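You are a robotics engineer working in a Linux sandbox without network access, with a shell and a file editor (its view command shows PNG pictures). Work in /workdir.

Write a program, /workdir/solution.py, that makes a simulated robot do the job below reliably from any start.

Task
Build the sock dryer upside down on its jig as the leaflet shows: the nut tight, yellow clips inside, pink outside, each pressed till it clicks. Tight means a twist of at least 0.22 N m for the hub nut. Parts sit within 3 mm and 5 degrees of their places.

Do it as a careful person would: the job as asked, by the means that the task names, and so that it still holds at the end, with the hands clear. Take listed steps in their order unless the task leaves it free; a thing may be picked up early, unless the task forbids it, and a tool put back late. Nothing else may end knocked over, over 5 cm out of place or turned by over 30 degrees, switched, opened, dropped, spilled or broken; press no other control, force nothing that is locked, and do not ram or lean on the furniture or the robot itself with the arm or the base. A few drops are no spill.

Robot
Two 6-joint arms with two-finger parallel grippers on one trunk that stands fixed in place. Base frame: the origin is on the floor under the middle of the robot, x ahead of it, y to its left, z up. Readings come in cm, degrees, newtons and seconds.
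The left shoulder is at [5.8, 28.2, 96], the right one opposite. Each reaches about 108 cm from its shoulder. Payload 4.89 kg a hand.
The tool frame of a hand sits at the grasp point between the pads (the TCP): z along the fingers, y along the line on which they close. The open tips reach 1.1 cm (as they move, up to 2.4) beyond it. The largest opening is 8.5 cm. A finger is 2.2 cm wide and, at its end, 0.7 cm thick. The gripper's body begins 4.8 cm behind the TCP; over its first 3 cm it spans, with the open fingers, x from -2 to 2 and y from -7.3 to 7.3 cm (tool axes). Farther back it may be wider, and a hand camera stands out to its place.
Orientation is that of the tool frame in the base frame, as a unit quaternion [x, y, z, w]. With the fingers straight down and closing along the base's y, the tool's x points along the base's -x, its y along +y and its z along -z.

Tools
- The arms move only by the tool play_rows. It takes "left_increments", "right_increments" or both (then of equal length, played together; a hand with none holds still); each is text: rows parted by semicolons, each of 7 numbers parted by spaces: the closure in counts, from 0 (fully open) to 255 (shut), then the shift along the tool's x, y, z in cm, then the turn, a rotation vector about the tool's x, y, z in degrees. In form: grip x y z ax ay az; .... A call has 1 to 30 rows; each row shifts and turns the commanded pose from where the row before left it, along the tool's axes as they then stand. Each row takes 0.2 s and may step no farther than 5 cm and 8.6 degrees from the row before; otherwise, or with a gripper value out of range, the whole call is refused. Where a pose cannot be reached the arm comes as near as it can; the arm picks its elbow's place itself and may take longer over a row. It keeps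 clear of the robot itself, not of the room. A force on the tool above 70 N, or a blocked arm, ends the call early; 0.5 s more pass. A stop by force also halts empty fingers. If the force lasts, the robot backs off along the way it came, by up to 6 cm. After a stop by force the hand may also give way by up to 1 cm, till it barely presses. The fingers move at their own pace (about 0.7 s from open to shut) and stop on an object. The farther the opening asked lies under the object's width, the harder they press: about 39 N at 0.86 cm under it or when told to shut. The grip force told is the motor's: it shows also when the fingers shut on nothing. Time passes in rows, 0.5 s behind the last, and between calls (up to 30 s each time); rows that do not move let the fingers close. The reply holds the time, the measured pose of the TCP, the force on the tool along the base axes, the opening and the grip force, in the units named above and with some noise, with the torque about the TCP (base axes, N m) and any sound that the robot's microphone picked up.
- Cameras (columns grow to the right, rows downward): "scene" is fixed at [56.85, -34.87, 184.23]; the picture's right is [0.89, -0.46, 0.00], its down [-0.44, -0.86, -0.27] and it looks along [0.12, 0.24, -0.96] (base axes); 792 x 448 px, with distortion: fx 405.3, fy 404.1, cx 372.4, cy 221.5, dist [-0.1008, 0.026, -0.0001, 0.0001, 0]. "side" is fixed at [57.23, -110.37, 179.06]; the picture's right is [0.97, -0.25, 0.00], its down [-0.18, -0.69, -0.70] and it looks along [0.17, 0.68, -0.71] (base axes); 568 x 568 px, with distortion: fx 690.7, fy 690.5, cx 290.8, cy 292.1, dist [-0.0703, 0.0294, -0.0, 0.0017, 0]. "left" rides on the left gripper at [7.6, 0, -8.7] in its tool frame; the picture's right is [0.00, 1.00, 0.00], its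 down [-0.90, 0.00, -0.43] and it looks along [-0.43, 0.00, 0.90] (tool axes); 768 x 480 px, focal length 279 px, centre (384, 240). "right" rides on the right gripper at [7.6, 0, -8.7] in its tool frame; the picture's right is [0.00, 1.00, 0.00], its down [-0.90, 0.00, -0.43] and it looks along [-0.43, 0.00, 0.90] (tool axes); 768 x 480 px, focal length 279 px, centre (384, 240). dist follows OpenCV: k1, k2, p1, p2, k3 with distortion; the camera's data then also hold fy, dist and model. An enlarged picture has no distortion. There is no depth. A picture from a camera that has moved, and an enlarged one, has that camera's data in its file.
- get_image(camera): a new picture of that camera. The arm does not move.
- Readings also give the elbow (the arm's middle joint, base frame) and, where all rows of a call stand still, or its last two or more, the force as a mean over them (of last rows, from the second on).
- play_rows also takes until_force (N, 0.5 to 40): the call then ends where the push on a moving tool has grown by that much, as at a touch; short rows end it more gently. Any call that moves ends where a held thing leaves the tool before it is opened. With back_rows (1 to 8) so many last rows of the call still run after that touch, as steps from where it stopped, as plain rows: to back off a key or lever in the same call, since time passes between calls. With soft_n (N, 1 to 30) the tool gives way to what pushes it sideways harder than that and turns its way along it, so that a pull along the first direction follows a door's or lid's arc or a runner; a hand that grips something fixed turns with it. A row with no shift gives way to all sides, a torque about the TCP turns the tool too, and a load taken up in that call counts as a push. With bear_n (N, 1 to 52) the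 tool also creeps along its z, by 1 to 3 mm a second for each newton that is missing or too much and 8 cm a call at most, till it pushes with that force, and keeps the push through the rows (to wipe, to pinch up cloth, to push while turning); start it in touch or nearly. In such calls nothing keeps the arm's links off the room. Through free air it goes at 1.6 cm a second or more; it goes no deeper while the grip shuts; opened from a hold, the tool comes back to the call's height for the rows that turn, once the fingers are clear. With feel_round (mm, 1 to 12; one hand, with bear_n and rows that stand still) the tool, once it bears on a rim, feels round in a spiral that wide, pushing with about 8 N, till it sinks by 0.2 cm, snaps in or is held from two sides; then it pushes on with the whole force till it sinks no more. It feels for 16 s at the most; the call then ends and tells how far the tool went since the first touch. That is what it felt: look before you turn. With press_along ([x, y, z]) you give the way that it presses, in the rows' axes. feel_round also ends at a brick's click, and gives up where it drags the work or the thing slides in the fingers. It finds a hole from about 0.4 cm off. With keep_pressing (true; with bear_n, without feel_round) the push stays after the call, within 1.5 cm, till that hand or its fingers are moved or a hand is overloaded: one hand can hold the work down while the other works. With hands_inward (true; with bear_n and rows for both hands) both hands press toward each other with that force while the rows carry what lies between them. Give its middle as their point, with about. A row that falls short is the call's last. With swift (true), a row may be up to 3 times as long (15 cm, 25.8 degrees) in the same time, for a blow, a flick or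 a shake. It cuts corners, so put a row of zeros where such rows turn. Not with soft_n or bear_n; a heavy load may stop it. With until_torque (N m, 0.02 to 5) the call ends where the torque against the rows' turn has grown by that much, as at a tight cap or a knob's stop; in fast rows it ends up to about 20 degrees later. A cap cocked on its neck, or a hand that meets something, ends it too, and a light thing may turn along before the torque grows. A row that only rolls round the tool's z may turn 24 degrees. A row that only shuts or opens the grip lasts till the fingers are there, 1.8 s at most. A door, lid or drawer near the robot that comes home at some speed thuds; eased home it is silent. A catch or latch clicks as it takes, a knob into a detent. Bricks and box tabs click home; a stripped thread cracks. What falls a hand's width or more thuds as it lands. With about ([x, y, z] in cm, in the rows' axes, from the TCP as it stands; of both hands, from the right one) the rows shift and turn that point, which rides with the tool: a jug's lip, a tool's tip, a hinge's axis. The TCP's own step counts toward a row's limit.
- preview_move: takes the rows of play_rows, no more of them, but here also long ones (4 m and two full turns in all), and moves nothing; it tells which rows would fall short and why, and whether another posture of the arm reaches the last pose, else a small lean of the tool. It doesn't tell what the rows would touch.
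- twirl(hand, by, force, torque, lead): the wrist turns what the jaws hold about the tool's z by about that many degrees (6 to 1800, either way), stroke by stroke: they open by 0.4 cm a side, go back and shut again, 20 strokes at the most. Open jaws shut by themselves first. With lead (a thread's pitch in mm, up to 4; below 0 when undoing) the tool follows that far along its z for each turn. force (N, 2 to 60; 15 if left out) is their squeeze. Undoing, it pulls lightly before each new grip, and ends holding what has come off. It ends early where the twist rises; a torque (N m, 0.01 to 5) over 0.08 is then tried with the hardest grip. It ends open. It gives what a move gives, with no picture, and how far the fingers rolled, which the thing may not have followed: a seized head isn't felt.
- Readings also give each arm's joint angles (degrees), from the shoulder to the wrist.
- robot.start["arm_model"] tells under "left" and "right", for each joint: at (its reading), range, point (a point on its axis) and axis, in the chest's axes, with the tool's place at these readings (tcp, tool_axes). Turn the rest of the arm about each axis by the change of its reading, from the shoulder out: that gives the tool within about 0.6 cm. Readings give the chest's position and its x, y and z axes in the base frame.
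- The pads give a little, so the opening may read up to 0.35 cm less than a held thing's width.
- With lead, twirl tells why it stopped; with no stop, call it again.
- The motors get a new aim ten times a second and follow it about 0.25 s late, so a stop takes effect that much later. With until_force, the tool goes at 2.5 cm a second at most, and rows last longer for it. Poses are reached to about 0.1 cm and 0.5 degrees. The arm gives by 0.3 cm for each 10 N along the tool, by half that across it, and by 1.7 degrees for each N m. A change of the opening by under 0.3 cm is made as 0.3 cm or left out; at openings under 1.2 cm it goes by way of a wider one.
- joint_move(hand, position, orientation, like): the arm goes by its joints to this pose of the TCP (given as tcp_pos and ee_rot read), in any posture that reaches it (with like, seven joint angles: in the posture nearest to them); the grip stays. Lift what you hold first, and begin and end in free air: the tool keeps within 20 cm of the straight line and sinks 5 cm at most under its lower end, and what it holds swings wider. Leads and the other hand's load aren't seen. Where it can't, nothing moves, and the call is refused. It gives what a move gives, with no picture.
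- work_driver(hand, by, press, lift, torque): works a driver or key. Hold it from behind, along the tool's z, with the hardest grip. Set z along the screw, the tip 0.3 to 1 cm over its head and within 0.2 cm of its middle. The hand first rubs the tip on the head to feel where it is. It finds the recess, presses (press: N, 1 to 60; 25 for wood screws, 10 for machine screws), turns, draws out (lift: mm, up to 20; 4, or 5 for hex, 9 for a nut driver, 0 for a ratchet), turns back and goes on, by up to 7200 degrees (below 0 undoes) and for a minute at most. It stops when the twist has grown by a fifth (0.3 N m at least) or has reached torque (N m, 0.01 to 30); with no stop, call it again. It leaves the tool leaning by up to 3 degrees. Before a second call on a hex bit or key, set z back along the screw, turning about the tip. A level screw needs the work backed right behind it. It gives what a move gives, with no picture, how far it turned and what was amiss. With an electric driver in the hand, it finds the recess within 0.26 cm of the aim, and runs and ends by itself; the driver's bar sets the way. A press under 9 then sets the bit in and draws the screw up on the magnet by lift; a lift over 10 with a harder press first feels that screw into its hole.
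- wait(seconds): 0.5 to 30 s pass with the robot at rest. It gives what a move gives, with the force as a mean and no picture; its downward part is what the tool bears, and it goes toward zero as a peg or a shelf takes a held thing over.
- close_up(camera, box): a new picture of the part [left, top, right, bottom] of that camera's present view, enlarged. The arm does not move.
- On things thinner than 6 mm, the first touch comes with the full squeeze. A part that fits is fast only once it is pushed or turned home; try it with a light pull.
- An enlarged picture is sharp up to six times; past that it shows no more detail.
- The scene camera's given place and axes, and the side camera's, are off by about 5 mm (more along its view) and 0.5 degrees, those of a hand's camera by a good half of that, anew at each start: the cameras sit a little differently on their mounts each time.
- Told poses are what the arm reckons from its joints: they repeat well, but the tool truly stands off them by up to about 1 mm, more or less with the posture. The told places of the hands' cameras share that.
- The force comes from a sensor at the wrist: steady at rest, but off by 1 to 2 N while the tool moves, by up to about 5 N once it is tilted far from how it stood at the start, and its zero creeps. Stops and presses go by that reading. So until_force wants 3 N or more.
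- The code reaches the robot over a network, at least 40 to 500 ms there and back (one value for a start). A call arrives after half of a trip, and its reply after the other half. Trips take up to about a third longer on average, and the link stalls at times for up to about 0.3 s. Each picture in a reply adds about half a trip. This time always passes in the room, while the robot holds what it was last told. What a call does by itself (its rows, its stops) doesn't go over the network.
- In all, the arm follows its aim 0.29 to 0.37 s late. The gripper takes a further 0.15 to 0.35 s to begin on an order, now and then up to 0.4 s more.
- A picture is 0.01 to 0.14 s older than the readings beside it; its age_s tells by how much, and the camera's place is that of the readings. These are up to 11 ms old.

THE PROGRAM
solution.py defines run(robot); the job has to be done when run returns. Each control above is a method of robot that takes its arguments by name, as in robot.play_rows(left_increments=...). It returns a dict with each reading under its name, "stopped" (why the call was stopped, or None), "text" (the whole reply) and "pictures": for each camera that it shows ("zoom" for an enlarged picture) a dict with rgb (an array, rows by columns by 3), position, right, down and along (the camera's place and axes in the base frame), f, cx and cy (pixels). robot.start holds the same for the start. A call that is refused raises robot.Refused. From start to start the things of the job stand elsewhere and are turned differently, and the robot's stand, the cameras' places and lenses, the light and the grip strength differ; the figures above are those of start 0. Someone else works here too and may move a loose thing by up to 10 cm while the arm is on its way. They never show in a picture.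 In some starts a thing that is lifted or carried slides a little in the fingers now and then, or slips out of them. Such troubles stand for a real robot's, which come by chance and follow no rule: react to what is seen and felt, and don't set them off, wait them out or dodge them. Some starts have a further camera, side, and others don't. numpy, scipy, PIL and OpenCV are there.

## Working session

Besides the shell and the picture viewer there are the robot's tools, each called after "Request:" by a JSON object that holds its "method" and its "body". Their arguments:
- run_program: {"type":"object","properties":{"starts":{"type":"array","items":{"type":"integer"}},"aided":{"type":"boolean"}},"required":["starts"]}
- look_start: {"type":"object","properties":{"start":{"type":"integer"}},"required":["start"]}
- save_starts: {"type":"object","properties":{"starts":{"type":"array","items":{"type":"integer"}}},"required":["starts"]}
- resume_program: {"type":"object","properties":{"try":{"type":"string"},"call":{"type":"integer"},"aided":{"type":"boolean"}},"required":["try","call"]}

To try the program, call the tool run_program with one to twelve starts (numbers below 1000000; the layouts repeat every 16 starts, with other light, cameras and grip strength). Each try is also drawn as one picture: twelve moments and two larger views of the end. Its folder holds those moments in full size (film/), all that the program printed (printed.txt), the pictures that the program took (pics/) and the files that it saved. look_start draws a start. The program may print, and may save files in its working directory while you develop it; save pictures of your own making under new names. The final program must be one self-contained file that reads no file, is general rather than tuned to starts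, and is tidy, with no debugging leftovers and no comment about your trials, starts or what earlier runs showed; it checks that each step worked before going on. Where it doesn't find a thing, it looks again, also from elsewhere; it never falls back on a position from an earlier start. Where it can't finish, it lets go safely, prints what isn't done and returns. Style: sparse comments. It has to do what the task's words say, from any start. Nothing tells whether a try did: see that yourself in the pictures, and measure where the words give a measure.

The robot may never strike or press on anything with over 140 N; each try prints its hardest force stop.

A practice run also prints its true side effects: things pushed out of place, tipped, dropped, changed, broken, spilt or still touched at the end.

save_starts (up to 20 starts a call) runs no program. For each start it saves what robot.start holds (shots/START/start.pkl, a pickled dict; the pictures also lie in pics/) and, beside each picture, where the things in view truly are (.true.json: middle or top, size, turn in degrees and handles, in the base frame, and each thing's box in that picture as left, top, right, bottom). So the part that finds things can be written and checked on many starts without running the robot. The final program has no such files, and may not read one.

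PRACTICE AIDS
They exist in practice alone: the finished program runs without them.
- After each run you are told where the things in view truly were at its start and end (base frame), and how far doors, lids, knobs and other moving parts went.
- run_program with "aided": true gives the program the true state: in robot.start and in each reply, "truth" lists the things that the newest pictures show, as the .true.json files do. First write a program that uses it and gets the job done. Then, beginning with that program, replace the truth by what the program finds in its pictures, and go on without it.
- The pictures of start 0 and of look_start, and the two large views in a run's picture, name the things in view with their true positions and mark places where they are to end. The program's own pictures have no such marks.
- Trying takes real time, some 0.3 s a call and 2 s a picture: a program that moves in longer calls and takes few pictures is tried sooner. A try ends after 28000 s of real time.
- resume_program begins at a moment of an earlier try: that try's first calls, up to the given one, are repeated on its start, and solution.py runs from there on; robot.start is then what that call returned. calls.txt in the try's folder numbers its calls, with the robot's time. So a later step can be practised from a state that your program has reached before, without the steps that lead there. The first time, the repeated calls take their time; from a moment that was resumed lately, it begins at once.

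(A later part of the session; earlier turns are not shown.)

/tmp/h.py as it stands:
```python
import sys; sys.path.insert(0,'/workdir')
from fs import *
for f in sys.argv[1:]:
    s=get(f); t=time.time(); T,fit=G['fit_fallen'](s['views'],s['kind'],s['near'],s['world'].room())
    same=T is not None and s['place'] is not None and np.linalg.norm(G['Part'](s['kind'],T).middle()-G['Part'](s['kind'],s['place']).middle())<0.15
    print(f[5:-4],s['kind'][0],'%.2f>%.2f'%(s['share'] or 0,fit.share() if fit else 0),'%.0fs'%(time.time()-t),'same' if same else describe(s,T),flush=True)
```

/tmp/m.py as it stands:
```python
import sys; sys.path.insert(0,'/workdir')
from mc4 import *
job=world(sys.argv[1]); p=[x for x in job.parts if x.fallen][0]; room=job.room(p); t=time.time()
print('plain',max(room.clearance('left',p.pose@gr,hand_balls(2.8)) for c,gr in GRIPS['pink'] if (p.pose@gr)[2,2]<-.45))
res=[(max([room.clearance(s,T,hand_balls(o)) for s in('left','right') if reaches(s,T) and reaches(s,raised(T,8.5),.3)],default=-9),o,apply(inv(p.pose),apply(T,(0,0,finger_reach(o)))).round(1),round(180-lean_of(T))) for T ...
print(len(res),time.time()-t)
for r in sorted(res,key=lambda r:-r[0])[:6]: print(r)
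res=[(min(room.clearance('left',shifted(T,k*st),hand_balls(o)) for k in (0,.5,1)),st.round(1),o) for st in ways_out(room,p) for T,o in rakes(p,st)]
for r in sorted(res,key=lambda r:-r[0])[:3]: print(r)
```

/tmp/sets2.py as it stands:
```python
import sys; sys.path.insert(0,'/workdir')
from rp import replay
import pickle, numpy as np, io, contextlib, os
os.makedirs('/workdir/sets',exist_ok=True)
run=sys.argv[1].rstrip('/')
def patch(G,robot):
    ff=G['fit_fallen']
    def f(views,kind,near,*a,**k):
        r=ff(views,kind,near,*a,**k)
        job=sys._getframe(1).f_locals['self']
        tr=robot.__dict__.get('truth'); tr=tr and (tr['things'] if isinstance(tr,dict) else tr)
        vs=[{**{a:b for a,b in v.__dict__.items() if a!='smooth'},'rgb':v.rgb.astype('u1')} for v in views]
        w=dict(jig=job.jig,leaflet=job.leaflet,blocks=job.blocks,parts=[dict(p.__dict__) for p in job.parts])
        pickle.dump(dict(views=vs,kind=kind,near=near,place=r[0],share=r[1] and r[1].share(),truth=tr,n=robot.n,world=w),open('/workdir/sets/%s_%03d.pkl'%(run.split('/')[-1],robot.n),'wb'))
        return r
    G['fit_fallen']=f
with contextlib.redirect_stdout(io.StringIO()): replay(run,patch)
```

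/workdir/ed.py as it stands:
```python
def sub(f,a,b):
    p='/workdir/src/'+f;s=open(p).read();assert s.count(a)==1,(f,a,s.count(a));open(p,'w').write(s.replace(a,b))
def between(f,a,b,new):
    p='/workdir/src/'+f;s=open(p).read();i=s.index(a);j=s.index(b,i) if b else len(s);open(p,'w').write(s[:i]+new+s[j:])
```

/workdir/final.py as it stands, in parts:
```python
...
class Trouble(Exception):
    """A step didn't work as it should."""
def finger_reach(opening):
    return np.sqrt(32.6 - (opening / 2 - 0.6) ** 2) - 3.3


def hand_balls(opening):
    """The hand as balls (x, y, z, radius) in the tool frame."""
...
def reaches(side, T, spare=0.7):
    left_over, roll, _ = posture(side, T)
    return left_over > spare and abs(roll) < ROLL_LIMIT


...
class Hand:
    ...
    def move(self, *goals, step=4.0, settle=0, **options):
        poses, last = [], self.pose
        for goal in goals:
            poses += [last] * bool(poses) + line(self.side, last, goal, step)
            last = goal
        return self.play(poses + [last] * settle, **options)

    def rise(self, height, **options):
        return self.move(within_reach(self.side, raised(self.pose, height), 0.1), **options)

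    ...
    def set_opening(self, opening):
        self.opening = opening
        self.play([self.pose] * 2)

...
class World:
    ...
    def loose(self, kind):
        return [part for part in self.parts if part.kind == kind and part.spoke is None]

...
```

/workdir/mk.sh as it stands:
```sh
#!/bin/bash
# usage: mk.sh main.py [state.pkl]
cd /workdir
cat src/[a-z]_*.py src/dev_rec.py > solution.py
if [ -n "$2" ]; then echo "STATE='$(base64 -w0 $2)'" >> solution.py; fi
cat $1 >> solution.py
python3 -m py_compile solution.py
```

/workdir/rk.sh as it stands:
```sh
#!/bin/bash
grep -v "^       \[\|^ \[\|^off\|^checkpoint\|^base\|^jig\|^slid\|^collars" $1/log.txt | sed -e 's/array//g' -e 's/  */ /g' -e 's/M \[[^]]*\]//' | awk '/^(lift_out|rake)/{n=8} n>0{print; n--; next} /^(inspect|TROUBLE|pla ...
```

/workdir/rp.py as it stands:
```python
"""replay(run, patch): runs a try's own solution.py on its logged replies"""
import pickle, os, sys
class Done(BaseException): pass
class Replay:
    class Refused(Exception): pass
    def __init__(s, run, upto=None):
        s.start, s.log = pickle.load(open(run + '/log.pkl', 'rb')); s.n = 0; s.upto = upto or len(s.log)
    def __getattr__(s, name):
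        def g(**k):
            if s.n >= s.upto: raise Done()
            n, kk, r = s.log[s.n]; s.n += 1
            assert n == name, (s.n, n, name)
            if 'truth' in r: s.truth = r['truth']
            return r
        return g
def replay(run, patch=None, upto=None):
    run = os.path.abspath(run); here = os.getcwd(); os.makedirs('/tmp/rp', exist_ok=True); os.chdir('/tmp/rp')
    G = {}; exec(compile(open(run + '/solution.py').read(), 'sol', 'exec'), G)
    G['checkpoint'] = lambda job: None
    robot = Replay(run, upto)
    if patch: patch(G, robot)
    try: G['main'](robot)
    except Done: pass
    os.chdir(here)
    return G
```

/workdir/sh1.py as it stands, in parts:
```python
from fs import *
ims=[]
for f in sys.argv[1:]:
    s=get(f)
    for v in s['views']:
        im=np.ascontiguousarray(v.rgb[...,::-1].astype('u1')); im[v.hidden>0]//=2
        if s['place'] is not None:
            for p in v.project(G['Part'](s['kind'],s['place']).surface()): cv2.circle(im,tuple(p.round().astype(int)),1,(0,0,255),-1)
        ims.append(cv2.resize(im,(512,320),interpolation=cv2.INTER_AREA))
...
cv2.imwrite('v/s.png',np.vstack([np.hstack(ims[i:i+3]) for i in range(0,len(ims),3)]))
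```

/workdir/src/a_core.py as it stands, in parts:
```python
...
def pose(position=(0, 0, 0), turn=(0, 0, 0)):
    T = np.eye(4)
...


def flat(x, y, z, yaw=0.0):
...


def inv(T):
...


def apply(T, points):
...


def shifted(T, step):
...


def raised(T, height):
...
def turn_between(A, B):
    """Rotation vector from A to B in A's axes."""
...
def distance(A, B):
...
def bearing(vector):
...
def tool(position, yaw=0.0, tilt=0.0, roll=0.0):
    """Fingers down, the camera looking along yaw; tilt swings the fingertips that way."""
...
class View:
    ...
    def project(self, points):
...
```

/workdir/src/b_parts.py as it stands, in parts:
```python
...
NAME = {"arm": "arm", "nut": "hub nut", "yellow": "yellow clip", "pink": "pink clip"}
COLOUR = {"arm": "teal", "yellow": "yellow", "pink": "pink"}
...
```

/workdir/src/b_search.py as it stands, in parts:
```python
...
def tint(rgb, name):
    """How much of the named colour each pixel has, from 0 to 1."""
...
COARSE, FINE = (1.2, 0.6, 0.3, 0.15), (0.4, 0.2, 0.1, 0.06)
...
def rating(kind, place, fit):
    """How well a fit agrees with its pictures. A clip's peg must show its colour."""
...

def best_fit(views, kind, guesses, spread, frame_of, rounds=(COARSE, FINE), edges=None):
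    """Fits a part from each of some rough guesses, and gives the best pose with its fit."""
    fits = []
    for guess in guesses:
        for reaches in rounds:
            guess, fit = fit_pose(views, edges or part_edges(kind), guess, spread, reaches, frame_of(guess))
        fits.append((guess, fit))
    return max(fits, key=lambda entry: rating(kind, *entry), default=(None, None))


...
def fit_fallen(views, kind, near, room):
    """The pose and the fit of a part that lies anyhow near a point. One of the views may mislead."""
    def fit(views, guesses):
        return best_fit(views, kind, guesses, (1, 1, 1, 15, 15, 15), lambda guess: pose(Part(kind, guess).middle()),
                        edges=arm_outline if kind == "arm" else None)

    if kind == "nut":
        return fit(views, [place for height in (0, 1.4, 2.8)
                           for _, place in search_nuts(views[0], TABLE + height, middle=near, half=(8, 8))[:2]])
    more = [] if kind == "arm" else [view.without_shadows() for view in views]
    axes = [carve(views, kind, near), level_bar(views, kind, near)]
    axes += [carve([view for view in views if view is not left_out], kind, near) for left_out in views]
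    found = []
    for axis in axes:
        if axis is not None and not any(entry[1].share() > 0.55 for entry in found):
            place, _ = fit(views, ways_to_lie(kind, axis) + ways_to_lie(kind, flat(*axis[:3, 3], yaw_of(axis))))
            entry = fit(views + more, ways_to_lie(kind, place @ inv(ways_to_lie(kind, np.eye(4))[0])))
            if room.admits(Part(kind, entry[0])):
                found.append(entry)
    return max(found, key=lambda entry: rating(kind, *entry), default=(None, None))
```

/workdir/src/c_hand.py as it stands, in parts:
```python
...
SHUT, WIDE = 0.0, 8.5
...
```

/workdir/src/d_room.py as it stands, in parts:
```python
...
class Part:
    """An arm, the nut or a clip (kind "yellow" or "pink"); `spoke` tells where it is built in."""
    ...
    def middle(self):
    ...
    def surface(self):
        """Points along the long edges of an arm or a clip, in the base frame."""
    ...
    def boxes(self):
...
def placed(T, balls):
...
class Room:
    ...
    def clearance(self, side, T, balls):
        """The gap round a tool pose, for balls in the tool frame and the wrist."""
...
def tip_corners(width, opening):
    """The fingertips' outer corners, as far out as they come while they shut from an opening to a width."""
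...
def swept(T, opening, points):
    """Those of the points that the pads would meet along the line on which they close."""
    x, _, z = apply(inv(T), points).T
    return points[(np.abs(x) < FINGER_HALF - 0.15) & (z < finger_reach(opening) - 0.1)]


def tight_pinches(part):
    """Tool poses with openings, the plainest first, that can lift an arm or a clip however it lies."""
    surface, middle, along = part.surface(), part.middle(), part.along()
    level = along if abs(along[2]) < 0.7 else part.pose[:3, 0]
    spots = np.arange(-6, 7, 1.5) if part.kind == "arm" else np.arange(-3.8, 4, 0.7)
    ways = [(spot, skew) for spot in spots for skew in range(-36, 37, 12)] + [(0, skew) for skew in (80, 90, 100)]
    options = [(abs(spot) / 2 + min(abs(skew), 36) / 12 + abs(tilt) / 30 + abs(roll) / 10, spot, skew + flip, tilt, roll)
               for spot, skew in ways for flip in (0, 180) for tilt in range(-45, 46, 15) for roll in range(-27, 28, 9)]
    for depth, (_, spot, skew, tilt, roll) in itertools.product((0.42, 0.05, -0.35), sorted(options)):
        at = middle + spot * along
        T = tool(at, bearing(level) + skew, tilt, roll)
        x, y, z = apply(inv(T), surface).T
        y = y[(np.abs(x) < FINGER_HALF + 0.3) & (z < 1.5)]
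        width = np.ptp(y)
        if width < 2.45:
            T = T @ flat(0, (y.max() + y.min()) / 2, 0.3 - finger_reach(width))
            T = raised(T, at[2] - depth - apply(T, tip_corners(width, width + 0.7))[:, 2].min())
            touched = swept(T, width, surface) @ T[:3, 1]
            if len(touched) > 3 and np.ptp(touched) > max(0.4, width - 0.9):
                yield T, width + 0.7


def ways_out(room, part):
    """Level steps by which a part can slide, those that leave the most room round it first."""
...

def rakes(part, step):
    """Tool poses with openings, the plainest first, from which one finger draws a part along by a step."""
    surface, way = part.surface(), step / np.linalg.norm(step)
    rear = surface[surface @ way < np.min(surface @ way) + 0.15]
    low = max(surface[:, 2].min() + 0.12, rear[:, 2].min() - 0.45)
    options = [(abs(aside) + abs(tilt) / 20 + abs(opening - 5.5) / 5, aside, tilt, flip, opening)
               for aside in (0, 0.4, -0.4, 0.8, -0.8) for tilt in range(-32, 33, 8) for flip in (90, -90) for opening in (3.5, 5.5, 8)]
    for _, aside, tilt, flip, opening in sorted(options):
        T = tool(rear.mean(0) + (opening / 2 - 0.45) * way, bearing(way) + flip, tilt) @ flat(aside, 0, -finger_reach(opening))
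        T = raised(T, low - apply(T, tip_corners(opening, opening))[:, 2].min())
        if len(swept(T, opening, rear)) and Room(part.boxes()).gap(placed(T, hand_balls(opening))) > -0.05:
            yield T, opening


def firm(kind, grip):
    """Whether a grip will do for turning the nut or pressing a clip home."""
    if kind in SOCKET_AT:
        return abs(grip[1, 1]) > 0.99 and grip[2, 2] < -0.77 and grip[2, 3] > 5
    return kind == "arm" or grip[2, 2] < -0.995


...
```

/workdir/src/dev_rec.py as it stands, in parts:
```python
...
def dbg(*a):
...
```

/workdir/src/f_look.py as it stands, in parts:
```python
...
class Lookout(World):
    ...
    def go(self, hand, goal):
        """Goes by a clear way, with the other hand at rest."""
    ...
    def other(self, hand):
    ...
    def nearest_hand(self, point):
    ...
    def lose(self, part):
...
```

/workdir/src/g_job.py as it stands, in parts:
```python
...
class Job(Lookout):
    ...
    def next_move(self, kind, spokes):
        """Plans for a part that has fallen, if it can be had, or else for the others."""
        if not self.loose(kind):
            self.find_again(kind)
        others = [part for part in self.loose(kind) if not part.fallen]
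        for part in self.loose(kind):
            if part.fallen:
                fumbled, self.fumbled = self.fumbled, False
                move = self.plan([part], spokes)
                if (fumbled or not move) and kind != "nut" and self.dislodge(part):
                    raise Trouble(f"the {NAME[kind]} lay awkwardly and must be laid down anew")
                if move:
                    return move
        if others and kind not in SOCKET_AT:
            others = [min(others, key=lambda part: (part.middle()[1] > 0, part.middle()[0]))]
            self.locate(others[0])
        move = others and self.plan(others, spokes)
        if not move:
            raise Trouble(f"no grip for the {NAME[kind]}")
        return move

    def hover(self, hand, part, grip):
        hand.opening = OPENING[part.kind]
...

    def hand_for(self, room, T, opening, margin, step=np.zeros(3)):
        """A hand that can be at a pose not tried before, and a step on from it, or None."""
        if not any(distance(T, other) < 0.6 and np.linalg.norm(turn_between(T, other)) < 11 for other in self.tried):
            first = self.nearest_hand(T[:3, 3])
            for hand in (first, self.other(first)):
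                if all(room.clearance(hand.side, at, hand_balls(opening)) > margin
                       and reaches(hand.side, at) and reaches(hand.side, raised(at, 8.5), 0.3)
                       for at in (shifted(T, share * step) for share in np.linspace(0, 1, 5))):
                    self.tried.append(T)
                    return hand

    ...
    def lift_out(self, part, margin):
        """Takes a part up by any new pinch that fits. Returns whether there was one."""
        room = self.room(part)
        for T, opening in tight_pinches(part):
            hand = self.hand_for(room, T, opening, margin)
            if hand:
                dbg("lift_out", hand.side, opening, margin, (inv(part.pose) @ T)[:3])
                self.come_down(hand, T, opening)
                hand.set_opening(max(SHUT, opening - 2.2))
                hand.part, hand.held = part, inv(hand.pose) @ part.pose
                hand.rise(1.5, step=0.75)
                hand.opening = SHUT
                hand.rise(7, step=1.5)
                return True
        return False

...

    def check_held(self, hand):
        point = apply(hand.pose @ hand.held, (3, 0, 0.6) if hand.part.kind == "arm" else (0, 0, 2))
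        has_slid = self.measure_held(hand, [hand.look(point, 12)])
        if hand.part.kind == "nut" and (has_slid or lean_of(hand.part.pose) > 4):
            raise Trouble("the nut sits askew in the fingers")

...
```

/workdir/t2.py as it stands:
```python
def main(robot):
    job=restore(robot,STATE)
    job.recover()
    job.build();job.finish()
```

```bash
cd /workdir; ./rk.sh $(ls -d runs/* | tail -1) | head -60
```

```text
plan pink inf left False
lift_out left 2.622 0.05 [[ 0.154 0.855 0.494 -1.46 ]
 #5 play_ l t 2368.2 [84.85, -0.5, 83.18] F [1.8, -0.3, -0.3]  w 2.75 0.0 
 #6 play_ l t 2369.4 [84.87, -0.51, 81.69] F [1.3, -0.2, -0.2]  w 2.75 0.0 
 #7 play_ l t 2371.2 [84.95, -0.52, 79.17] F [2.0, -0.8, -0.2]  w 2.75 0.0 {'until_force': 5} 
 #8 play_ l t 2372.7 [84.96, -0.52, 79.16] F [1.6, -0.8, 0.0]  w 0.37 0.1 
 #9 play_ l t 2373.9 [84.92, -0.53, 80.59] F [1.9, -0.9, -1.0]  w 0.37 0.1 
 #10 play_ l t 2375.7 [84.97, -0.53, 87.6] F [1.5, -0.8, -0.9]  w 0.0 32.8 
TROUBLE the pink clip lay awkwardly and must be laid down anew
inspect pink [85.982 -1.055 75.5 ] (([[ 0.963, -0.257, -0.079, 86.087],
plan pink inf left False
rake left [4.33 2.5 0. ] 5.5 0.05 [[ 0.61 -0.722 0.328 -0.359]
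 #25 play_ l t 2431.6 [86.36, -0.29, 84.96] F [2.0, -0.3, -0.4]  w 5.47 0.1 
 #26 play_ l t 2432.8 [86.21, -0.37, 83.37] F [2.2, -0.4, -0.3]  w 5.47 0.0 
 #27 play_ l t 2434.6 [86.23, -0.37, 80.81] F [2.2, -0.9, -0.5]  w 5.47 0.0 {'until_force': 5} 
 #28 play_ l t 2437.6 [90.52, 2.16, 80.77] F [1.6, -0.8, -0.5]  w 5.47 0.0 {'until_force': 6} 
 #29 play_ l t 2438.5 [90.26, 1.96, 80.77] F [1.8, -0.9, -0.4]  w 5.47 0.1 
 #30 play_ l t 2439.9 [90.19, 1.96, 84.76] F [1.9, -1.0, -1.3]  w 5.47 0.0 
TROUBLE the pink clip lay awkwardly and must be laid down anew
inspect pink [85.966 -1.079 75.5 ] (([[ 0.961, -0.151, -0.232, 87.163],
plan pink inf left False
lift_out right 3.126 0.05 [[-0. -0.963 0.269 -0.342]
 #43 play_ r t 2489.4 [86.42, -2.15, 84.09] F [-0.1, -0.7, -0.2]  w 3.09 0.1 
 #44 play_ r t 2490.5 [86.58, -2.12, 82.6] F [-0.9, -0.4, -0.5]  w 3.09 0.0 
 #45 play_ r t 2492.4 [86.58, -2.1, 80.1] F [-1.0, 0.3, -0.5]  w 3.09 0.1 {'until_force': 5} 
 #46 play_ r t 2495.2 [86.14, -1.86, 80.14] F [-2.0, 0.8, 0.2]  w 0.99 0.8 ['stopped in row 2 (right hand): the held thing left th
 #47 play_ r t 2496.4 [86.25, -1.94, 81.67] F [-0.6, -0.1, -1.3]  w 0.99 0.0 
 #48 play_ r t 2498.2 [86.24, -1.88, 88.61] F [-0.1, 0.3, -0.4]  w 0.0 32.1 
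TROUBLE the pink clip lay awkwardly and must be laid down anew
inspect pink [86.122 -1.225 75.5 ] (([[ 0.38 , 0.174, -0.908, 90.016],
plan pink inf left False
TROUBLE no grip for the pink clip
plan pink inf left False
TROUBLE no grip for the pink clip
plan pink inf left False
TROUBLE no grip for the pink clip
plan pink inf left False
TROUBLE no grip for the pink clip
plan pink inf left False
TROUBLE no grip for the pink clip
plan pink inf left False
TROUBLE no grip for the pink clip
plan pink inf left False
TROUBLE no grip for the pink clip
plan pink inf left False
TROUBLE no grip for the pink clip
plan pink inf left False
TROUBLE no grip for the pink clip
```

```bash
cd /workdir; grep -A2 "^inspect" runs/043_start12/log.txt | cut -c1-150; python3 /tmp/sets2.py runs/043_start12 2>&1 | tail -2; ls sets/043*; python3 sh1.py sets/043*
```

```text
inspect pink [85.982 -1.055 75.5  ] (array([[ 0.963, -0.257, -0.079, 86.087],
       [-0.225, -0.932,  0.284, -2.885],
       [-0.147, -0.256, -0.955, 81.451]]), 0.4880952380952381, 420, 'T:est-true [ -5.08 -10.32  -1.2 ] yaw -44.2 tilt 162.8/0')
--
inspect pink [85.966 -1.079 75.5  ] (array([[ 0.961, -0.151, -0.232, 87.163],
       [-0.066, -0.938,  0.339, -3.275],
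       [-0.269, -0.311, -0.912, 81.242]]), 0.3871951219512195, 328, 'T:est-true [ -4.52 -10.52  -1.26] yaw -34.9 tilt 155.8/0')
--
inspect pink [86.122 -1.225 75.5  ] (array([[ 0.38 ,  0.174, -0.908, 90.016],
       [ 0.881,  0.23 ,  0.413, -3.186],
       [ 0.281, -0.957, -0.066, 75.83 ]]), 0.562807881773399, 812, 'T:est-true [ -4.17 -10.18  -3.79] yaw 36.6 tilt 93.8/0')
sets/043_start12_022.pkl
sets/043_start12_042.pkl
sets/043_start12_059.pkl
sets/043_start12_022.pkl []
sets/043_start12_042.pkl []
sets/043_start12_059.pkl []
```

View /workdir/v/s.png

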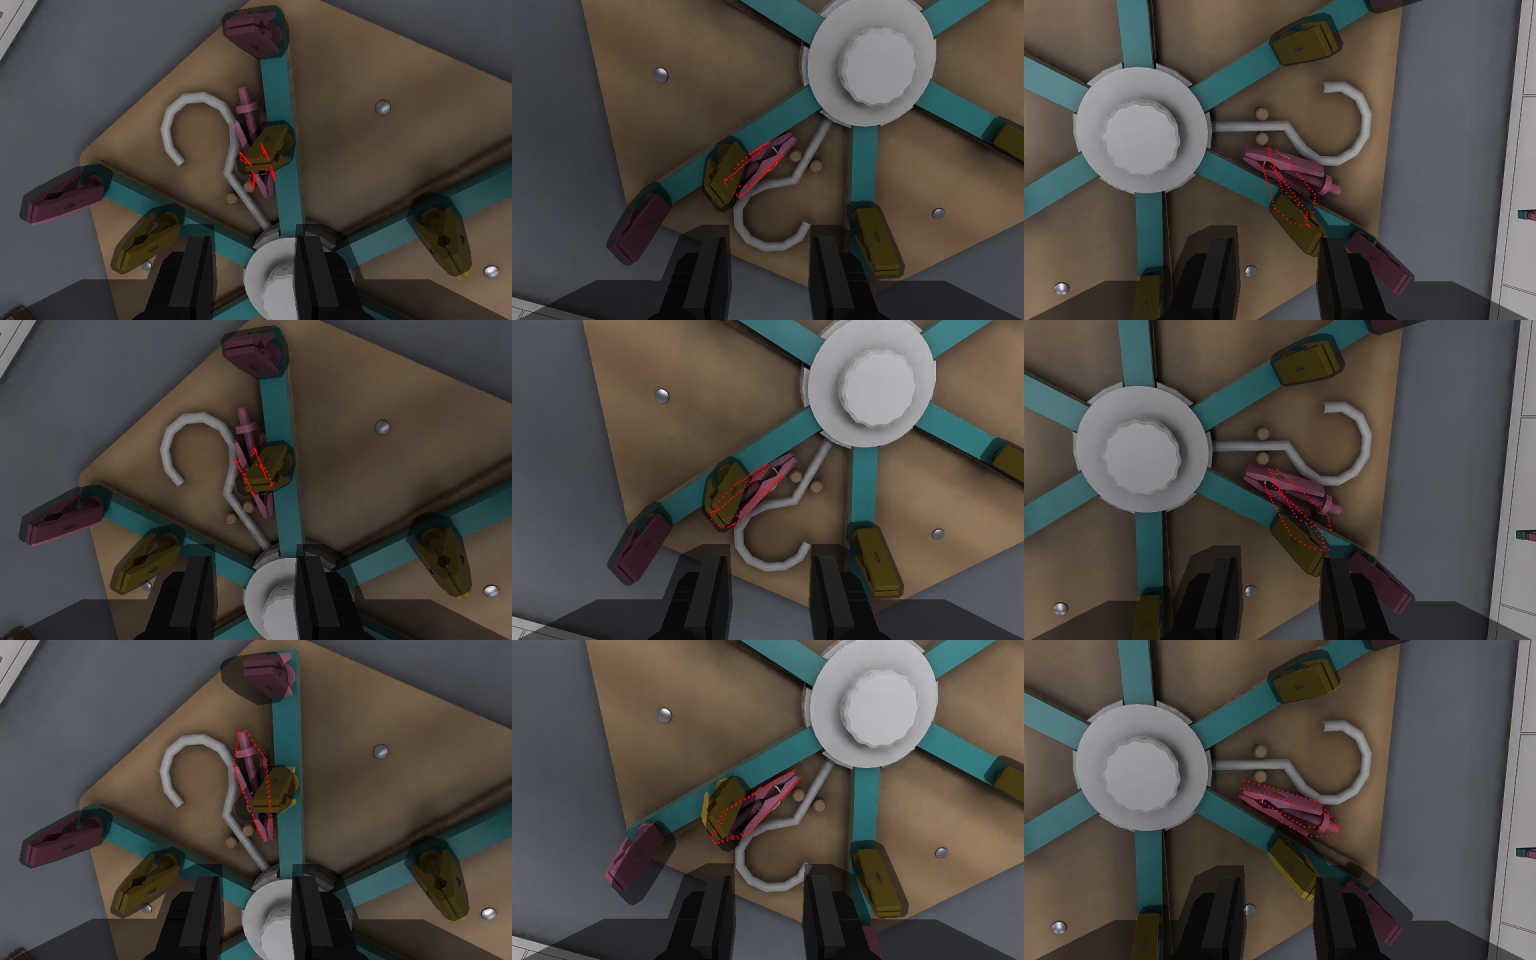

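```bash
cd /workdir; cat > /tmp/e.py <<'EOF'
from ed import *
sub('b_search.py','''def best_fit(views, kind, guesses, spread, frame_of, rounds=(COARSE, FINE), edges=None):
''','''def coloured_area(view, part):
    """The area within a part's outline that shows its colour, less the area that doesn't."""
    inside = np.zeros_like(view.hidden)
    cv2.fillConvexPoly(inside, cv2.convexHull(view.project(part.surface()).astype(np.int32)), 1)
    scale = view.focal[0] / np.linalg.norm(view.camera[:3, 3] - part.middle())
    return np.sum(2 * tint(view.smooth[inside > view.hidden], COLOUR[part.kind]) - 1) / scale ** 2


def best_fit(views, kind, guesses, spread, frame_of, rounds=(COARSE, FINE), edges=None, rate=rating):
''')
sub('b_search.py','''    return max(fits, key=lambda entry: rating(kind, *entry), default=(None, None))
''','''    return max(fits, key=lambda entry: rate(kind, *entry), default=(None, None))
''')
sub('b_search.py','''    def fit(views, guesses):
        return best_fit(views, kind, guesses, (1, 1, 1, 15, 15, 15), lambda guess: pose(Part(kind, guess).middle()),
                        edges=arm_outline if kind == "arm" else None)
''','''    def rate(kind, place, fit):
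        areas = [coloured_area(view, Part(kind, place)) for view in views if kind in COLOUR]
        return rating(kind, place, fit) + 10 * len(fit.items) / len(views) * sum(areas)

    def fit(views, guesses):
        return best_fit(views, kind, guesses, (1, 1, 1, 15, 15, 15), lambda guess: pose(Part(kind, guess).middle()),
                        edges=arm_outline if kind == "arm" else None, rate=rate)
''')
sub('b_search.py','''    return max(found, key=lambda entry: rating(kind, *entry), default=(None, None))
''','''    return max(found, key=lambda entry: rate(kind, *entry), default=(None, None))
''')
EOF
PYTHONPATH=. python3 /tmp/e.py; ls sets/* | xargs -P2 -n 8 python3 /tmp/h.py 2>&1 | sort > /tmp/res; grep -c same /tmp/res; grep -v same /tmp/res; awk '{print $4}' /tmp/res | sort -n | tail -3
```

```text
73
026_start6_063 a 0.90>0.84 5s mid [ 66.1 -29.6  74.8] lean   0.5 low 0.06 gap 0.90 T 0.11 0
026_start6_272 a 0.79>0.77 5s mid [69.9  1.  76.6] lean 169.4 low 0.87 gap -0.06 T 0.17 159
029_start7_441 p 0.45>0.57 4s mid [82.4  7.4 75.6] lean  89.7 low 1.00 gap 0.07 T 0.21 -1
029_start7_448 p 0.41>0.46 17s mid [84.9 -1.  76.4] lean  75.6 low 1.01 gap -0.03 T 8.79 -15
029_start7_506 p 0.38>0.60 4s mid [82.4  7.4 75.6] lean  89.9 low 0.98 gap 0.04 T 0.19 -1
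029_start7_548 p 0.46>0.59 4s mid [82.4  7.4 75.5] lean  89.9 low 0.95 gap 0.05 T 0.15 -1
035_start58_183 n 0.00>0.00 0s none
035_start58_476 y 0.41>0.64 4s mid [81.7  1.1 75.7] lean  97.6 low 0.89 gap 0.05
035_start58_501 y 0.51>0.59 4s mid [81.7  1.1 75.8] lean  96.6 low 0.95 gap 0.06
035_start58_520 y 0.51>0.61 4s mid [81.8  1.1 75.7] lean  97.6 low 0.87 gap 0.02
035_start58_541 y 0.40>0.62 4s mid [81.8  1.1 75.7] lean  97.3 low 0.89 gap 0.01
035_start58_564 y 0.38>0.58 4s mid [81.8  1.1 75.7] lean  97.2 low 0.92 gap 0.02
035_start58_584 y 0.38>0.50 17s mid [81.8  1.1 75.7] lean  98.3 low 0.88 gap 0.01
035_start58_605 y 0.37>0.59 4s mid [81.8  1.1 75.7] lean  97.4 low 0.87 gap 0.02
042_start3_045 a 0.00>0.83 4s mid [73.5 -5.5 75.8] lean 173.0 low 0.79 gap -0.88 T 0.14 166
042_start3_089 a 0.00>0.72 4s mid [73.5 -5.5 76. ] lean   5.8 low 0.81 gap -0.89 T 0.19 -1
042_start3_168 a 0.00>0.77 4s mid [73.4 -5.4 76. ] lean   4.4 low 0.80 gap -0.86 T 0.12 -3
042_start3_184 a 0.00>0.60 4s mid [73.4 -5.5 75.9] lean 166.1 low 0.80 gap -0.80 T 0.06 159
042_start3_245 a 0.00>0.83 4s mid [73.4 -5.3 75.8] lean 173.5 low 0.76 gap -0.81 T 0.13 166
042_start3_302 a 0.00>0.83 4s mid [73.4 -5.3 75.9] lean   5.7 low 0.70 gap -0.83 T 0.12 -1
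043_start12_022 p 0.49>0.51 11s mid [86.9 -1.9 76.2] lean  83.4 low 1.18 gap 0.01 T 11.54 83
043_start12_042 p 0.39>0.50 12s mid [86.9 -1.9 76.2] lean  83.4 low 1.15 gap 0.02 T 11.54 83
17s
17s
17s
```

```bash
cd /workdir; ls runs/043_start12/state*; sed -i 's/^print(.plain.*$//' /tmp/m.py; python3 /tmp/m.py $(ls runs/043_start12/state* | sort -V | tail -1)
```

```text
runs/043_start12/state_13.pkl
runs/043_start12/state_3.pkl
runs/043_start12/state_32.pkl
runs/043_start12/state_51.pkl
runs/043_start12/state_63.pkl
runs/043_start12/state_66.pkl
runs/043_start12/state_69.pkl
runs/043_start12/state_72.pkl
runs/043_start12/state_75.pkl
runs/043_start12/state_78.pkl
runs/043_start12/state_81.pkl
runs/043_start12/state_84.pkl
2982 2.9286959171295166
(-0.3247780504965021, np.float64(2.950031870891242), array([ 0.6, -0.1,  0.5]), 17)
(-0.3247780504965021, np.float64(2.950031870891242), array([ 0.6, -0.1,  0.5]), 17)
(-0.3364363612579619, np.float64(2.2016331194402454), array([ 0.3, -0.1, -0.4]), 17)
(-0.33643636125796206, np.float64(2.2016331194402454), array([ 0.3, -0.1, -0.4]), 17)
(-0.4420017563529043, np.float64(2.261827298421829), array([ 0.7, -0.1, -0.2]), 15)
(-0.4420017563529043, np.float64(2.261827298421829), array([ 0.7, -0.1, -0.2]), 15)
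(-0.2921573635816856, array([ 4.3, -2.5,  0. ]), 8)
(-0.300902993130592, array([ 4.3, -2.5,  0. ]), 8)
(-0.36408739240036625, array([ 4.3, -2.5,  0. ]), 8)
```

```bash
cd /workdir; cat > /tmp/e.py <<'EOF'
from ed import *
between('g_job.py','    def hand_for','    def check_held','''    def roomy_way(self, room, ways):
        """The first new way (pose, opening, step) that leaves room for a hand, or else the least tight, with that hand."""
        best, widest = None, -0.4
        for T, opening, step in ways:
            if any(distance(T, other) < 0.6 and np.linalg.norm(turn_between(T, other)) < 11 for other in self.tried):
                continue
            path = [shifted(T, share * step) for share in np.linspace(0, 1, 5 if step.any() else 1)]
            first = self.nearest_hand(T[:3, 3])
            for hand in (first, self.other(first)):
                gap = min(room.clearance(hand.side, at, hand_balls(opening)) for at in path)
                if gap > widest and all(reaches(hand.side, at) and reaches(hand.side, raised(at, 8.5), 0.3) for at in path):
                    best, widest = (hand, T, opening, step), gap
            if widest > 0.05:
                break
        dbg("roomy", widest)
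        return best

    def dislodge(self, part):
        """Lifts or rakes out a part that lies too tightly for a proper grip. Returns whether there was a way."""
        room = self.room(part)
        means = [tight_pinches(part), rakes(room, part)]
        way = self.roomy_way(room, itertools.chain(*means[::-1 if len(self.tried) % 2 else 1]))
        if not way:
            return False
        hand, T, hand.opening, step = way
        self.tried.append(T)
        dbg("rake" if step.any() else "lift_out", hand.side, step, hand.opening, (inv(part.pose) @ T)[:3])
        self.go(hand, raised(T, 4))
        hand.move(raised(T, 2.5), settle=1)
        hand.move(T, until_force=5)
        if step.any():
            hand.move(shifted(hand.pose, step), step=0.5, until_force=6)
            hand.move(shifted(hand.pose, -0.3 * step / np.linalg.norm(step)))
            hand.rise(4, step=1.5)
            part.pose = shifted(part.pose, step / 2)
            self.lose(part)
        else:
            hand.set_opening(max(SHUT, hand.opening - 2.2))
            hand.part, hand.held = part, inv(hand.pose) @ part.pose
            hand.rise(1.5, step=0.75)
            hand.opening = SHUT
            hand.rise(7, step=1.5)
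        return True

''')
sub('g_job.py','''        hand, T, hand.opening, step = way
''','''        hand, T, opening, step = way
        hand.opening = opening
''')
sub('g_job.py','max(SHUT, hand.opening - 2.2)','max(SHUT, opening - 2.2)')
sub('d_room.py','''    """Tool poses with openings, the plainest first, that can lift an arm or a clip however it lies."""''','''    """Ways (pose, opening, no step), the plainest first, to lift an arm or a clip however it lies."""''')
sub('d_room.py','yield T, width + 0.7','yield T, width + 0.7, np.zeros(3)')
sub('d_room.py','(z < finger_reach(opening) - 0.1)]','(z < finger_reach(opening) - 0.2)]')
between('d_room.py','def rakes','def firm','''def rakes(room, part):
    """Ways (pose, opening, step), the best first, in which one finger draws a part into the open."""
    surface, itself = part.surface(), Room(part.boxes())
    options = sorted((abs(aside) + abs(tilt) / 20 + abs(opening - 5.5) / 5, aside, tilt, flip, opening)
                     for aside in (0, 0.4, -0.4, 0.8, -0.8) for tilt in range(-32, 33, 8)
                     for flip in (90, -90) for opening in (3.5, 5.5, 8))
    for step in ways_out(room, part):
        way = step / np.linalg.norm(step)
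        rear = surface[surface @ way < np.min(surface @ way) + 0.15]
        low = max(surface[:, 2].min() + 0.12, rear[:, 2].min() - 0.45)
        for _, aside, tilt, flip, opening in options:
            T = tool(rear.mean(0) + (opening / 2 - 0.45) * way, bearing(way) + flip, tilt)
            T = T @ flat(aside, 0, -finger_reach(opening))
            T = raised(T, low - apply(T, tip_corners(opening, opening))[:, 2].min())
            if len(swept(T, opening, rear)) and itself.gap(placed(T, hand_balls(opening))) > -0.05:
                yield T, opening, step


''')
sub('g_job.py','''        if not move:
            raise Trouble(f"no grip for the {NAME[kind]}")
''','''        if not move:
            self.puzzles += 1
            self.lose((others or self.loose(kind))[0])
            raise Trouble(f"no grip for the {NAME[kind]}")
''')
EOF
PYTHONPATH=. python3 /tmp/e.py; ./mk.sh t2.py runs/042_start12/state_1115.pkl; sed -i 's/inspect|TROUBLE/inspect|roomy|TROUBLE/' rk.sh
```

```text
(no output)
```

Request:
{"method": "resume_program", "body": {"try": "042_start12", "call": 1115, "aided": true}}

```text
start 12: the program ran to its end; ended at 3347 s after 416 calls; force stops 0; side effects: dryer hub was pushed out of place; picture: runs/044_start12/film.png
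truly, at the start (base frame, cm): dryer arm middle [68.0, 25.3, 74.7], turned 151.0 degrees; dryer arm middle [68.5, -22.4, 74.7], turned -164.0 degrees; dryer arm middle [97.1, 31.4, 74.7], turned 76.0 degrees; dryer arm middle [96.0, -27.5, 74.7], turned 66.0 degrees; dryer arm middle [67.6, 41.6, 74.7], turned 88.0 degrees; dryer arm middle [97.2, -7.7, 74.7], turned 83.0 degrees; hub nut middle [96.0, 12.1, 75.2], turned -172.0 degrees; yellow sock clip middle [80.0, 38.0, 78.0], turned -90.0 degrees; yellow sock clip middle [80.0, 32.5, 78.0], turned -90.0 degrees; yellow sock clip middle [80.0, 27.0, 78.0], turned -90.0 degrees; yellow sock clip middle [85.6, 38.0, 78.0], turned -90.0 degrees; yellow sock clip middle [85.6, 32.5, 78.0], turned -90.0 degrees; yellow sock clip middle [85.6, 27.0, 78.0], turned -90.0 degrees; pink sock clip middle [80.0, -25.0, 78.0], turned -90.0 degrees; pink sock clip middle [80.0, -30.5, 78.0], turned -90.0 degrees; pink sock clip middle [80.0, -36.0, 78.0], turned -90.0 degrees
truly, at the end (base frame, cm): dryer arm middle [85.4, -3.9, 76.3], turned -34.0 degrees; dryer arm middle [70.1, -2.1, 76.3], turned -160.0 degrees; dryer arm middle [78.0, -7.8, 76.3], turned -90.0 degrees; dryer arm middle [71.0, 6.0, 76.3], turned 146.0 degrees; dryer arm middle [78.8, 9.8, 76.3], turned 87.0 degrees; dryer arm middle [85.8, 5.4, 76.3], turned 31.0 degrees; hub nut middle [78.2, 1.0, 78.0], turned -45.0 degrees; yellow sock clip middle [70.7, 6.2, 79.4], turned -34.0 degrees; yellow sock clip middle [69.8, -2.2, 79.4], turned -160.0 degrees; yellow sock clip middle [85.7, -4.1, 79.4], turned 146.0 degrees; yellow sock clip middle [78.8, 10.2, 79.4], turned 87.0 degrees; yellow sock clip middle [86.1, 5.6, 79.4], turned -149.0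 degrees; yellow sock clip middle [78.0, -8.1, 79.4], turned -90.0 degrees; pink sock clip middle [90.3, -7.2, 79.4], turned 146.0 degrees; pink sock clip middle [90.9, 8.5, 79.4], turned -149.0 degrees; pink sock clip middle [64.5, -4.1, 79.4], turned 19.0 degrees
Trouble: the pink clip lay awkwardly and must be laid down anew.
Trouble: the pink clip lay awkwardly and must be laid down anew.
Trouble: the pink clip lay awkwardly and must be laid down anew.
Trouble: the pink clip lay awkwardly and must be laid down anew.
Trouble: the pink clip lay awkwardly and must be laid down anew.
Trouble: the pink clip lay awkwardly and must be laid down anew.
Trouble: the pink clip lay awkwardly and must be laid down anew.
Trouble: the pink clip isn't where it was.
Trouble: the pink clip lay awkwardly and must be laid down anew.
Trouble: the pink clip slipped out.
Trouble: the pink clip isn't where it was.
Trouble: the pink clip isn't in the hand as it should be.
Trouble: the pink clip slipped out.
Trouble: the dryer doesn't look as it should.
Trouble: the dryer doesn't look as it should.
Trouble: the dryer doesn't look as it should.
Trouble: the dryer doesn't look as it should.
Trouble: the dryer doesn't look as it should.
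Trouble: the dryer doesn't look as it should.
Trouble: the dryer doesn't look as it should.
Trouble: the dryer doesn't look as it should.
Trouble: the dryer doesn't look as it should.
Trouble: the dryer doesn't look as it should.
Trouble: the dryer doesn't look as it should.
Trouble: the dryer doesn't look as it should.
Not done: the last check; a pink clip stands in its socket, but no click was heard; a pink clip stands in its socket, but no click was heard.
```

```bash
cd /workdir; ./rk.sh $(ls -d runs/* | tail -1) | head -70
```

```text
plan pink inf left False
roomy -0.091
lift_out right [0. 0. 0.] 3.027 [[ 0.343 0.87 0.355 -1.307]
 #5 play_ r t 2373.0 [84.57, -0.71, 82.94] F [-0.3, 0.3, -0.8]  w 3.09 0.0 
 #6 play_ r t 2374.2 [84.86, -0.69, 81.77] F [-0.6, 0.3, -0.2]  w 3.09 0.0 
 #7 play_ r t 2376.0 [84.83, -0.8, 79.27] F [-0.4, -0.1, -0.7]  w 3.09 0.1 {'until_force': 5} 
 #8 play_ r t 2377.5 [84.83, -0.81, 79.27] F [-0.7, -0.1, -0.9]  w 0.75 0.0 
 #9 play_ r t 2378.7 [84.89, -0.77, 80.77] F [-1.6, 0.6, -1.1]  w 0.75 0.1 
 #10 play_ r t 2380.5 [84.91, -0.78, 87.67] F [-1.3, 0.0, -1.5]  w 0.0 31.9 
TROUBLE the pink clip lay awkwardly and must be laid down anew
inspect pink [86.031 -1.047 75.5 ] (([[ 0.375, 0.025, -0.927, 90.028],
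plan pink inf left False
roomy -0.152
lift_out right [0. 0. 0.] 3.016 [[ 0.347 0.874 -0.34 1.271]
 #24 play_ r t 2433.8 [84.88, -0.87, 83.03] F [-0.5, 0.1, -1.5]  w 2.99 0.0 
 #25 play_ r t 2435.0 [84.82, -0.81, 81.75] F [-1.0, 0.0, -0.3]  w 2.99 0.0 
 #26 play_ r t 2436.8 [84.88, -0.72, 79.18] F [-0.4, 0.2, -0.8]  w 2.99 0.0 {'until_force': 5} 
 #27 play_ r t 2438.4 [84.88, -0.72, 79.21] F [0.0, 0.5, 0.7]  w 0.82 0.1 
 #28 play_ r t 2439.6 [84.88, -0.75, 80.67] F [-0.6, 0.2, -1.0]  w 0.82 0.1 
 #29 play_ r t 2441.3 [84.88, -0.76, 87.61] F [-0.8, 0.0, -1.3]  w 0.0 32.6 
TROUBLE the pink clip lay awkwardly and must be laid down anew
inspect pink [86.046 -0.986 75.5 ] (([[-0.383, -0.017, -0.924, 90.012],
plan pink inf left False
roomy -0.202
lift_out right [0. 0. 0.] 2.422 [[-0.172 -0.944 0.282 -1.021]
 #43 play_ r t 2494.0 [84.71, -0.78, 82.91] F [-0.7, 0.3, -0.6]  w 2.41 0.1 
 #44 play_ r t 2495.2 [84.62, -0.73, 81.72] F [-0.7, -0.3, -1.3]  w 2.41 0.1 
 #45 play_ r t 2497.0 [84.78, -0.68, 79.21] F [-0.4, 0.1, 0.6]  w 2.41 0.1 {'until_force': 5} 
 #46 play_ r t 2498.6 [84.78, -0.69, 79.21] F [-0.9, 0.0, -0.1]  w 0.2 0.0 
 #47 play_ r t 2499.8 [84.77, -0.71, 80.68] F [-0.5, 0.0, -1.7]  w 0.2 0.1 
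 #48 play_ r t 2501.5 [84.76, -0.75, 87.68] F [-0.1, 1.0, -0.8]  w 0.0 31.9 
TROUBLE the pink clip lay awkwardly and must be laid down anew
inspect pink [86.073 -0.901 75.5 ] (([[-0.378, -0.017, -0.926, 90.07 ],
plan pink inf left False
roomy -0.275
lift_out right [0. 0. 0.] 2.948 [[-0.501 0.821 0.272 -1.237]
 #62 play_ r t 2554.6 [87.89, -2.7, 104.12] F [-0.8, 0.6, -0.6]  w 2.89 0.1 
 #63 play_ r t 2556.8 [89.28, -2.19, 82.2] F [-0.6, -0.8, -0.9]  w 2.89 0.1 
 #64 play_ r t 2558.0 [89.26, -2.05, 80.76] F [-0.5, -0.2, -0.7]  w 2.89 0.1 
 #65 play_ r t 2559.7 [89.2, -2.08, 79.45] F [-0.6, -0.4, -1.1]  w 2.89 0.1 {'until_force': 5} ["stopped in row 1 (right hand): th
 #66 play_ r t 2561.2 [89.31, -2.16, 79.56] F [1.8, -1.6, 1.0]  w 0.82 0.4 
 #67 play_ r t 2562.4 [89.16, -2.06, 80.97] F [-1.1, 0.1, -2.0]  w 0.82 0.3 
 #68 play_ r t 2564.2 [89.19, -2.03, 88.0] F [-0.9, 0.2, -2.2]  w 0.0 31.7 
TROUBLE the pink clip lay awkwardly and must be laid down anew
inspect pink [86.042 -0.696 75.5 ] (([[-0.295, -0.098, -0.95 , 90.265],
plan pink inf left False
roomy 0.179
lift_out right [0. 0. 0.] 2.228 [[-0.307 0.87 0.385 -1.196]
 #82 play_ r t 2616.8 [87.6, -2.89, 100.52] F [-0.8, 0.3, -1.4]  w 2.41 0.1 
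 #83 play_ r t 2618.8 [90.23, -1.89, 82.83] F [-1.2, -0.4, -0.7]  w 2.41 0.1 
 #84 play_ r t 2620.0 [90.13, -2.01, 81.21] F [-1.3, 1.2, -0.9]  w 2.41 0.0 
 #85 play_ r t 2621.8 [90.07, -1.94, 79.4] F [-0.2, 0.4, -1.9]  w 2.41 0.1 {'until_force': 5} ["stopped in row 1 (right hand): the
 #86 play_ r t 2623.3 [90.14, -2.0, 79.44] F [-1.0, 0.0, -1.4]  w 0.0 32.3 
 #87 play_ r t 2624.5 [90.16, -1.99, 80.93] F [-0.9, 0.5, -2.3]  w 0.0 32.3 
 #88 play_ r t 2626.3 [90.13, -2.0, 87.92] F [-0.7, -0.2, -2.1]  w 0.0 32.2 
TROUBLE the pink clip lay awkwardly and must be laid down anew
inspect pink [86.321 -0.827 75.5 ] (([[ 0.312, 0.065, -0.948, 90.421],
plan pink inf left False
roomy 0.209
lift_out right [0. 0. 0.] 2.236 [[-0.32 0.866 -0.385 1.188]
 #102 play_ r t 2676.2 [90.32, -2.06, 82.6] F [-1.5, -0.2, -1.3]  w 2.41 0.1 
 #103 play_ r t 2677.4 [90.28, -2.13, 81.08] F [-3.6, 1.4, 1.5]  w 2.41 0.1 
 #104 play_ r t 2678.8 [90.21, -2.06, 80.32] F [-4.2, 1.0, -2.2]  w 2.35 0.0 {'until_force': 5} ["stopped in row 1 (right hand): t
 #105 play_ r t 2680.3 [90.33, -2.14, 80.42] F [-0.5, -0.1, -0.8]  w 0.0 32.4 
 #106 play_ r t 2681.5 [90.31, -2.17, 81.89] F [-0.7, -0.8, -1.8]  w 0.0 32.6 
 #107 play_ r t 2683.3 [90.35, -2.12, 88.93] F [-1.0, -0.3, -1.5]  w 0.0 32.2 
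TROUBLE the pink clip lay awkwardly and must be laid down anew
inspect pink [86.33 -0.777 75.5 ] (([[ 0.302, 0.066, -0.951, 90.481],
plan pink inf left False
roomy -0.044
```

```bash
cd /workdir; ./rk.sh runs/044_start12 150 | sed -n '70,125p' | grep -v "F \[-\?[01]\.[0-9], -\?[01]\.[0-9], -\?[012]\.[0-9]\]  w [235]"
```

```text
roomy -0.044
lift_out right [0. 0. 0.] 2.134 [[ 0.079 -0.96 -0.27 0.716]
 #122 play_ r t 2738.5 [90.26, -2.57, 82.59] F [-4.4, 1.9, 2.5]  w 2.07 0.0 
 #124 play_ r t 2741.5 [90.32, -2.53, 79.38] F [-3.7, 1.0, 1.1]  w 2.07 0.1 {'until_force': 5} ["stopped in row 1 (right hand): the force on the tool 
 #125 play_ r t 2743.0 [90.43, -2.62, 79.4] F [-1.0, 1.1, -0.9]  w 0.0 32.7 
 #126 play_ r t 2744.2 [90.43, -2.61, 80.89] F [-0.7, 0.3, -1.5]  w 0.0 32.5 
 #127 play_ r t 2746.0 [90.42, -2.59, 87.94] F [-1.3, -0.1, -1.6]  w 0.0 32.4 
TROUBLE the pink clip lay awkwardly and must be laid down anew
inspect pink [86.362 -0.729 75.5 ] (([[-0.982, -0.167, 0.093, 86.301],
plan pink 11.214 left (([ 0. , -1.952, 5.186]), ([0. , 0.766, 0.643]), ([-0. , 0.643, -0.766]), ([85.624, 27.185, 74.6 ]), None)
TROUBLE the pink clip isn't where it was
inspect pink [86.399 -0.75 75.5 ] (([[ 0.294, 0.079, -0.953, 90.607],
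plan pink inf left False
roomy -0.069
lift_out left [0. 0. 0.] 2.966 [[ 0.493 -0.806 -0.328 1.383]
 #156 play_ l t 2857.9 [89.48, -1.54, 96.6] F [2.2, -0.3, -0.5]  w 3.09 0.1 
 #157 play_ l t 2859.7 [89.59, -1.58, 82.39] F [2.3, -0.4, -0.3]  w 3.09 0.1 
 #158 play_ l t 2860.9 [89.64, -1.61, 81.11] F [2.8, -0.3, -0.8]  w 3.09 0.1 
 #160 play_ l t 2864.4 [89.71, -1.6, 79.02] F [2.4, -0.4, -0.1]  w 0.75 0.3 
 #161 play_ l t 2865.6 [89.72, -1.61, 80.47] F [2.1, 0.5, -1.2]  w 0.75 0.0 
TROUBLE the pink clip lay awkwardly and must be laid down anew
inspect pink [96.576 -4.237 75.5 ] (([[-0.9 , -0.436, 0.006, 91.642],
plan pink 12.144 right (([-0. , 2.197, 4.705]), ([-0. , -0.5 , 0.866]), ([ 0. , -0.866, -0.5 ]), ([ 85.58 , -25.002, 74.6 ]), None)
TROUBLE the pink clip slipped out
inspect pink [86.658 12.748 75.5 ] (([[-0.69 , 0.72 , -0.074, 85.008],
plan pink 2.983 left (([0. , 0. , 5.8]), ([-0.985, 0. , -0.174]), ([ 0.174, 0. , -0.985]), ([65.347, 8.192, 76.015]), 150)
TROUBLE the pink clip isn't where it was
inspect pink [76.92 23.841 75.5 ] (([[ 0.082, 0.996, 0.039, 76.617],
plan pink 8.037 left (([-0. , -2.197, 4.705]), ([-0. , -0.5 , -0.866]), ([ 0. , 0.866, -0.5 ]), ([80.024, 27.218, 74.6 ]), None)
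TROUBLE the pink clip isn't in the hand as it should be
inspect pink [66.868 7.403 75.5 ] (([[ 0.508, 0.862, -0.004, 67.389],
plan pink 10.466 left (([-0. , 1.795, 5.318]), ([-0. , -0.839, 0.545]), ([ 0. , -0.545, -0.839]), ([80.024, 27.218, 74.6 ]), None)
TROUBLE the pink clip slipped out
inspect pink [82.257 32.031 75.5 ] (([[-0.99 , -0.132, -0.048, 79.197],
plan pink 4.357 left (([0. , 0. , 5.8]), ([ 0.985, -0. , -0.174]), ([-0.174, 0. , -0.985]), ([ 78.11 , -13.801, 76.001]), -90)
TROUBLE the dryer doesn't look as it should
TROUBLE the dryer doesn't look as it should
TROUBLE the dryer doesn't look as it should
TROUBLE the dryer doesn't look as it should
TROUBLE the dryer doesn't look as it should
TROUBLE the dryer doesn't look as it should
TROUBLE the dryer doesn't look as it should
TROUBLE the dryer doesn't look as it should
TROUBLE the dryer doesn't look as it should
TROUBLE the dryer doesn't look as it should
TROUBLE the dryer doesn't look as it should
TROUBLE the dryer doesn't look as it should
```

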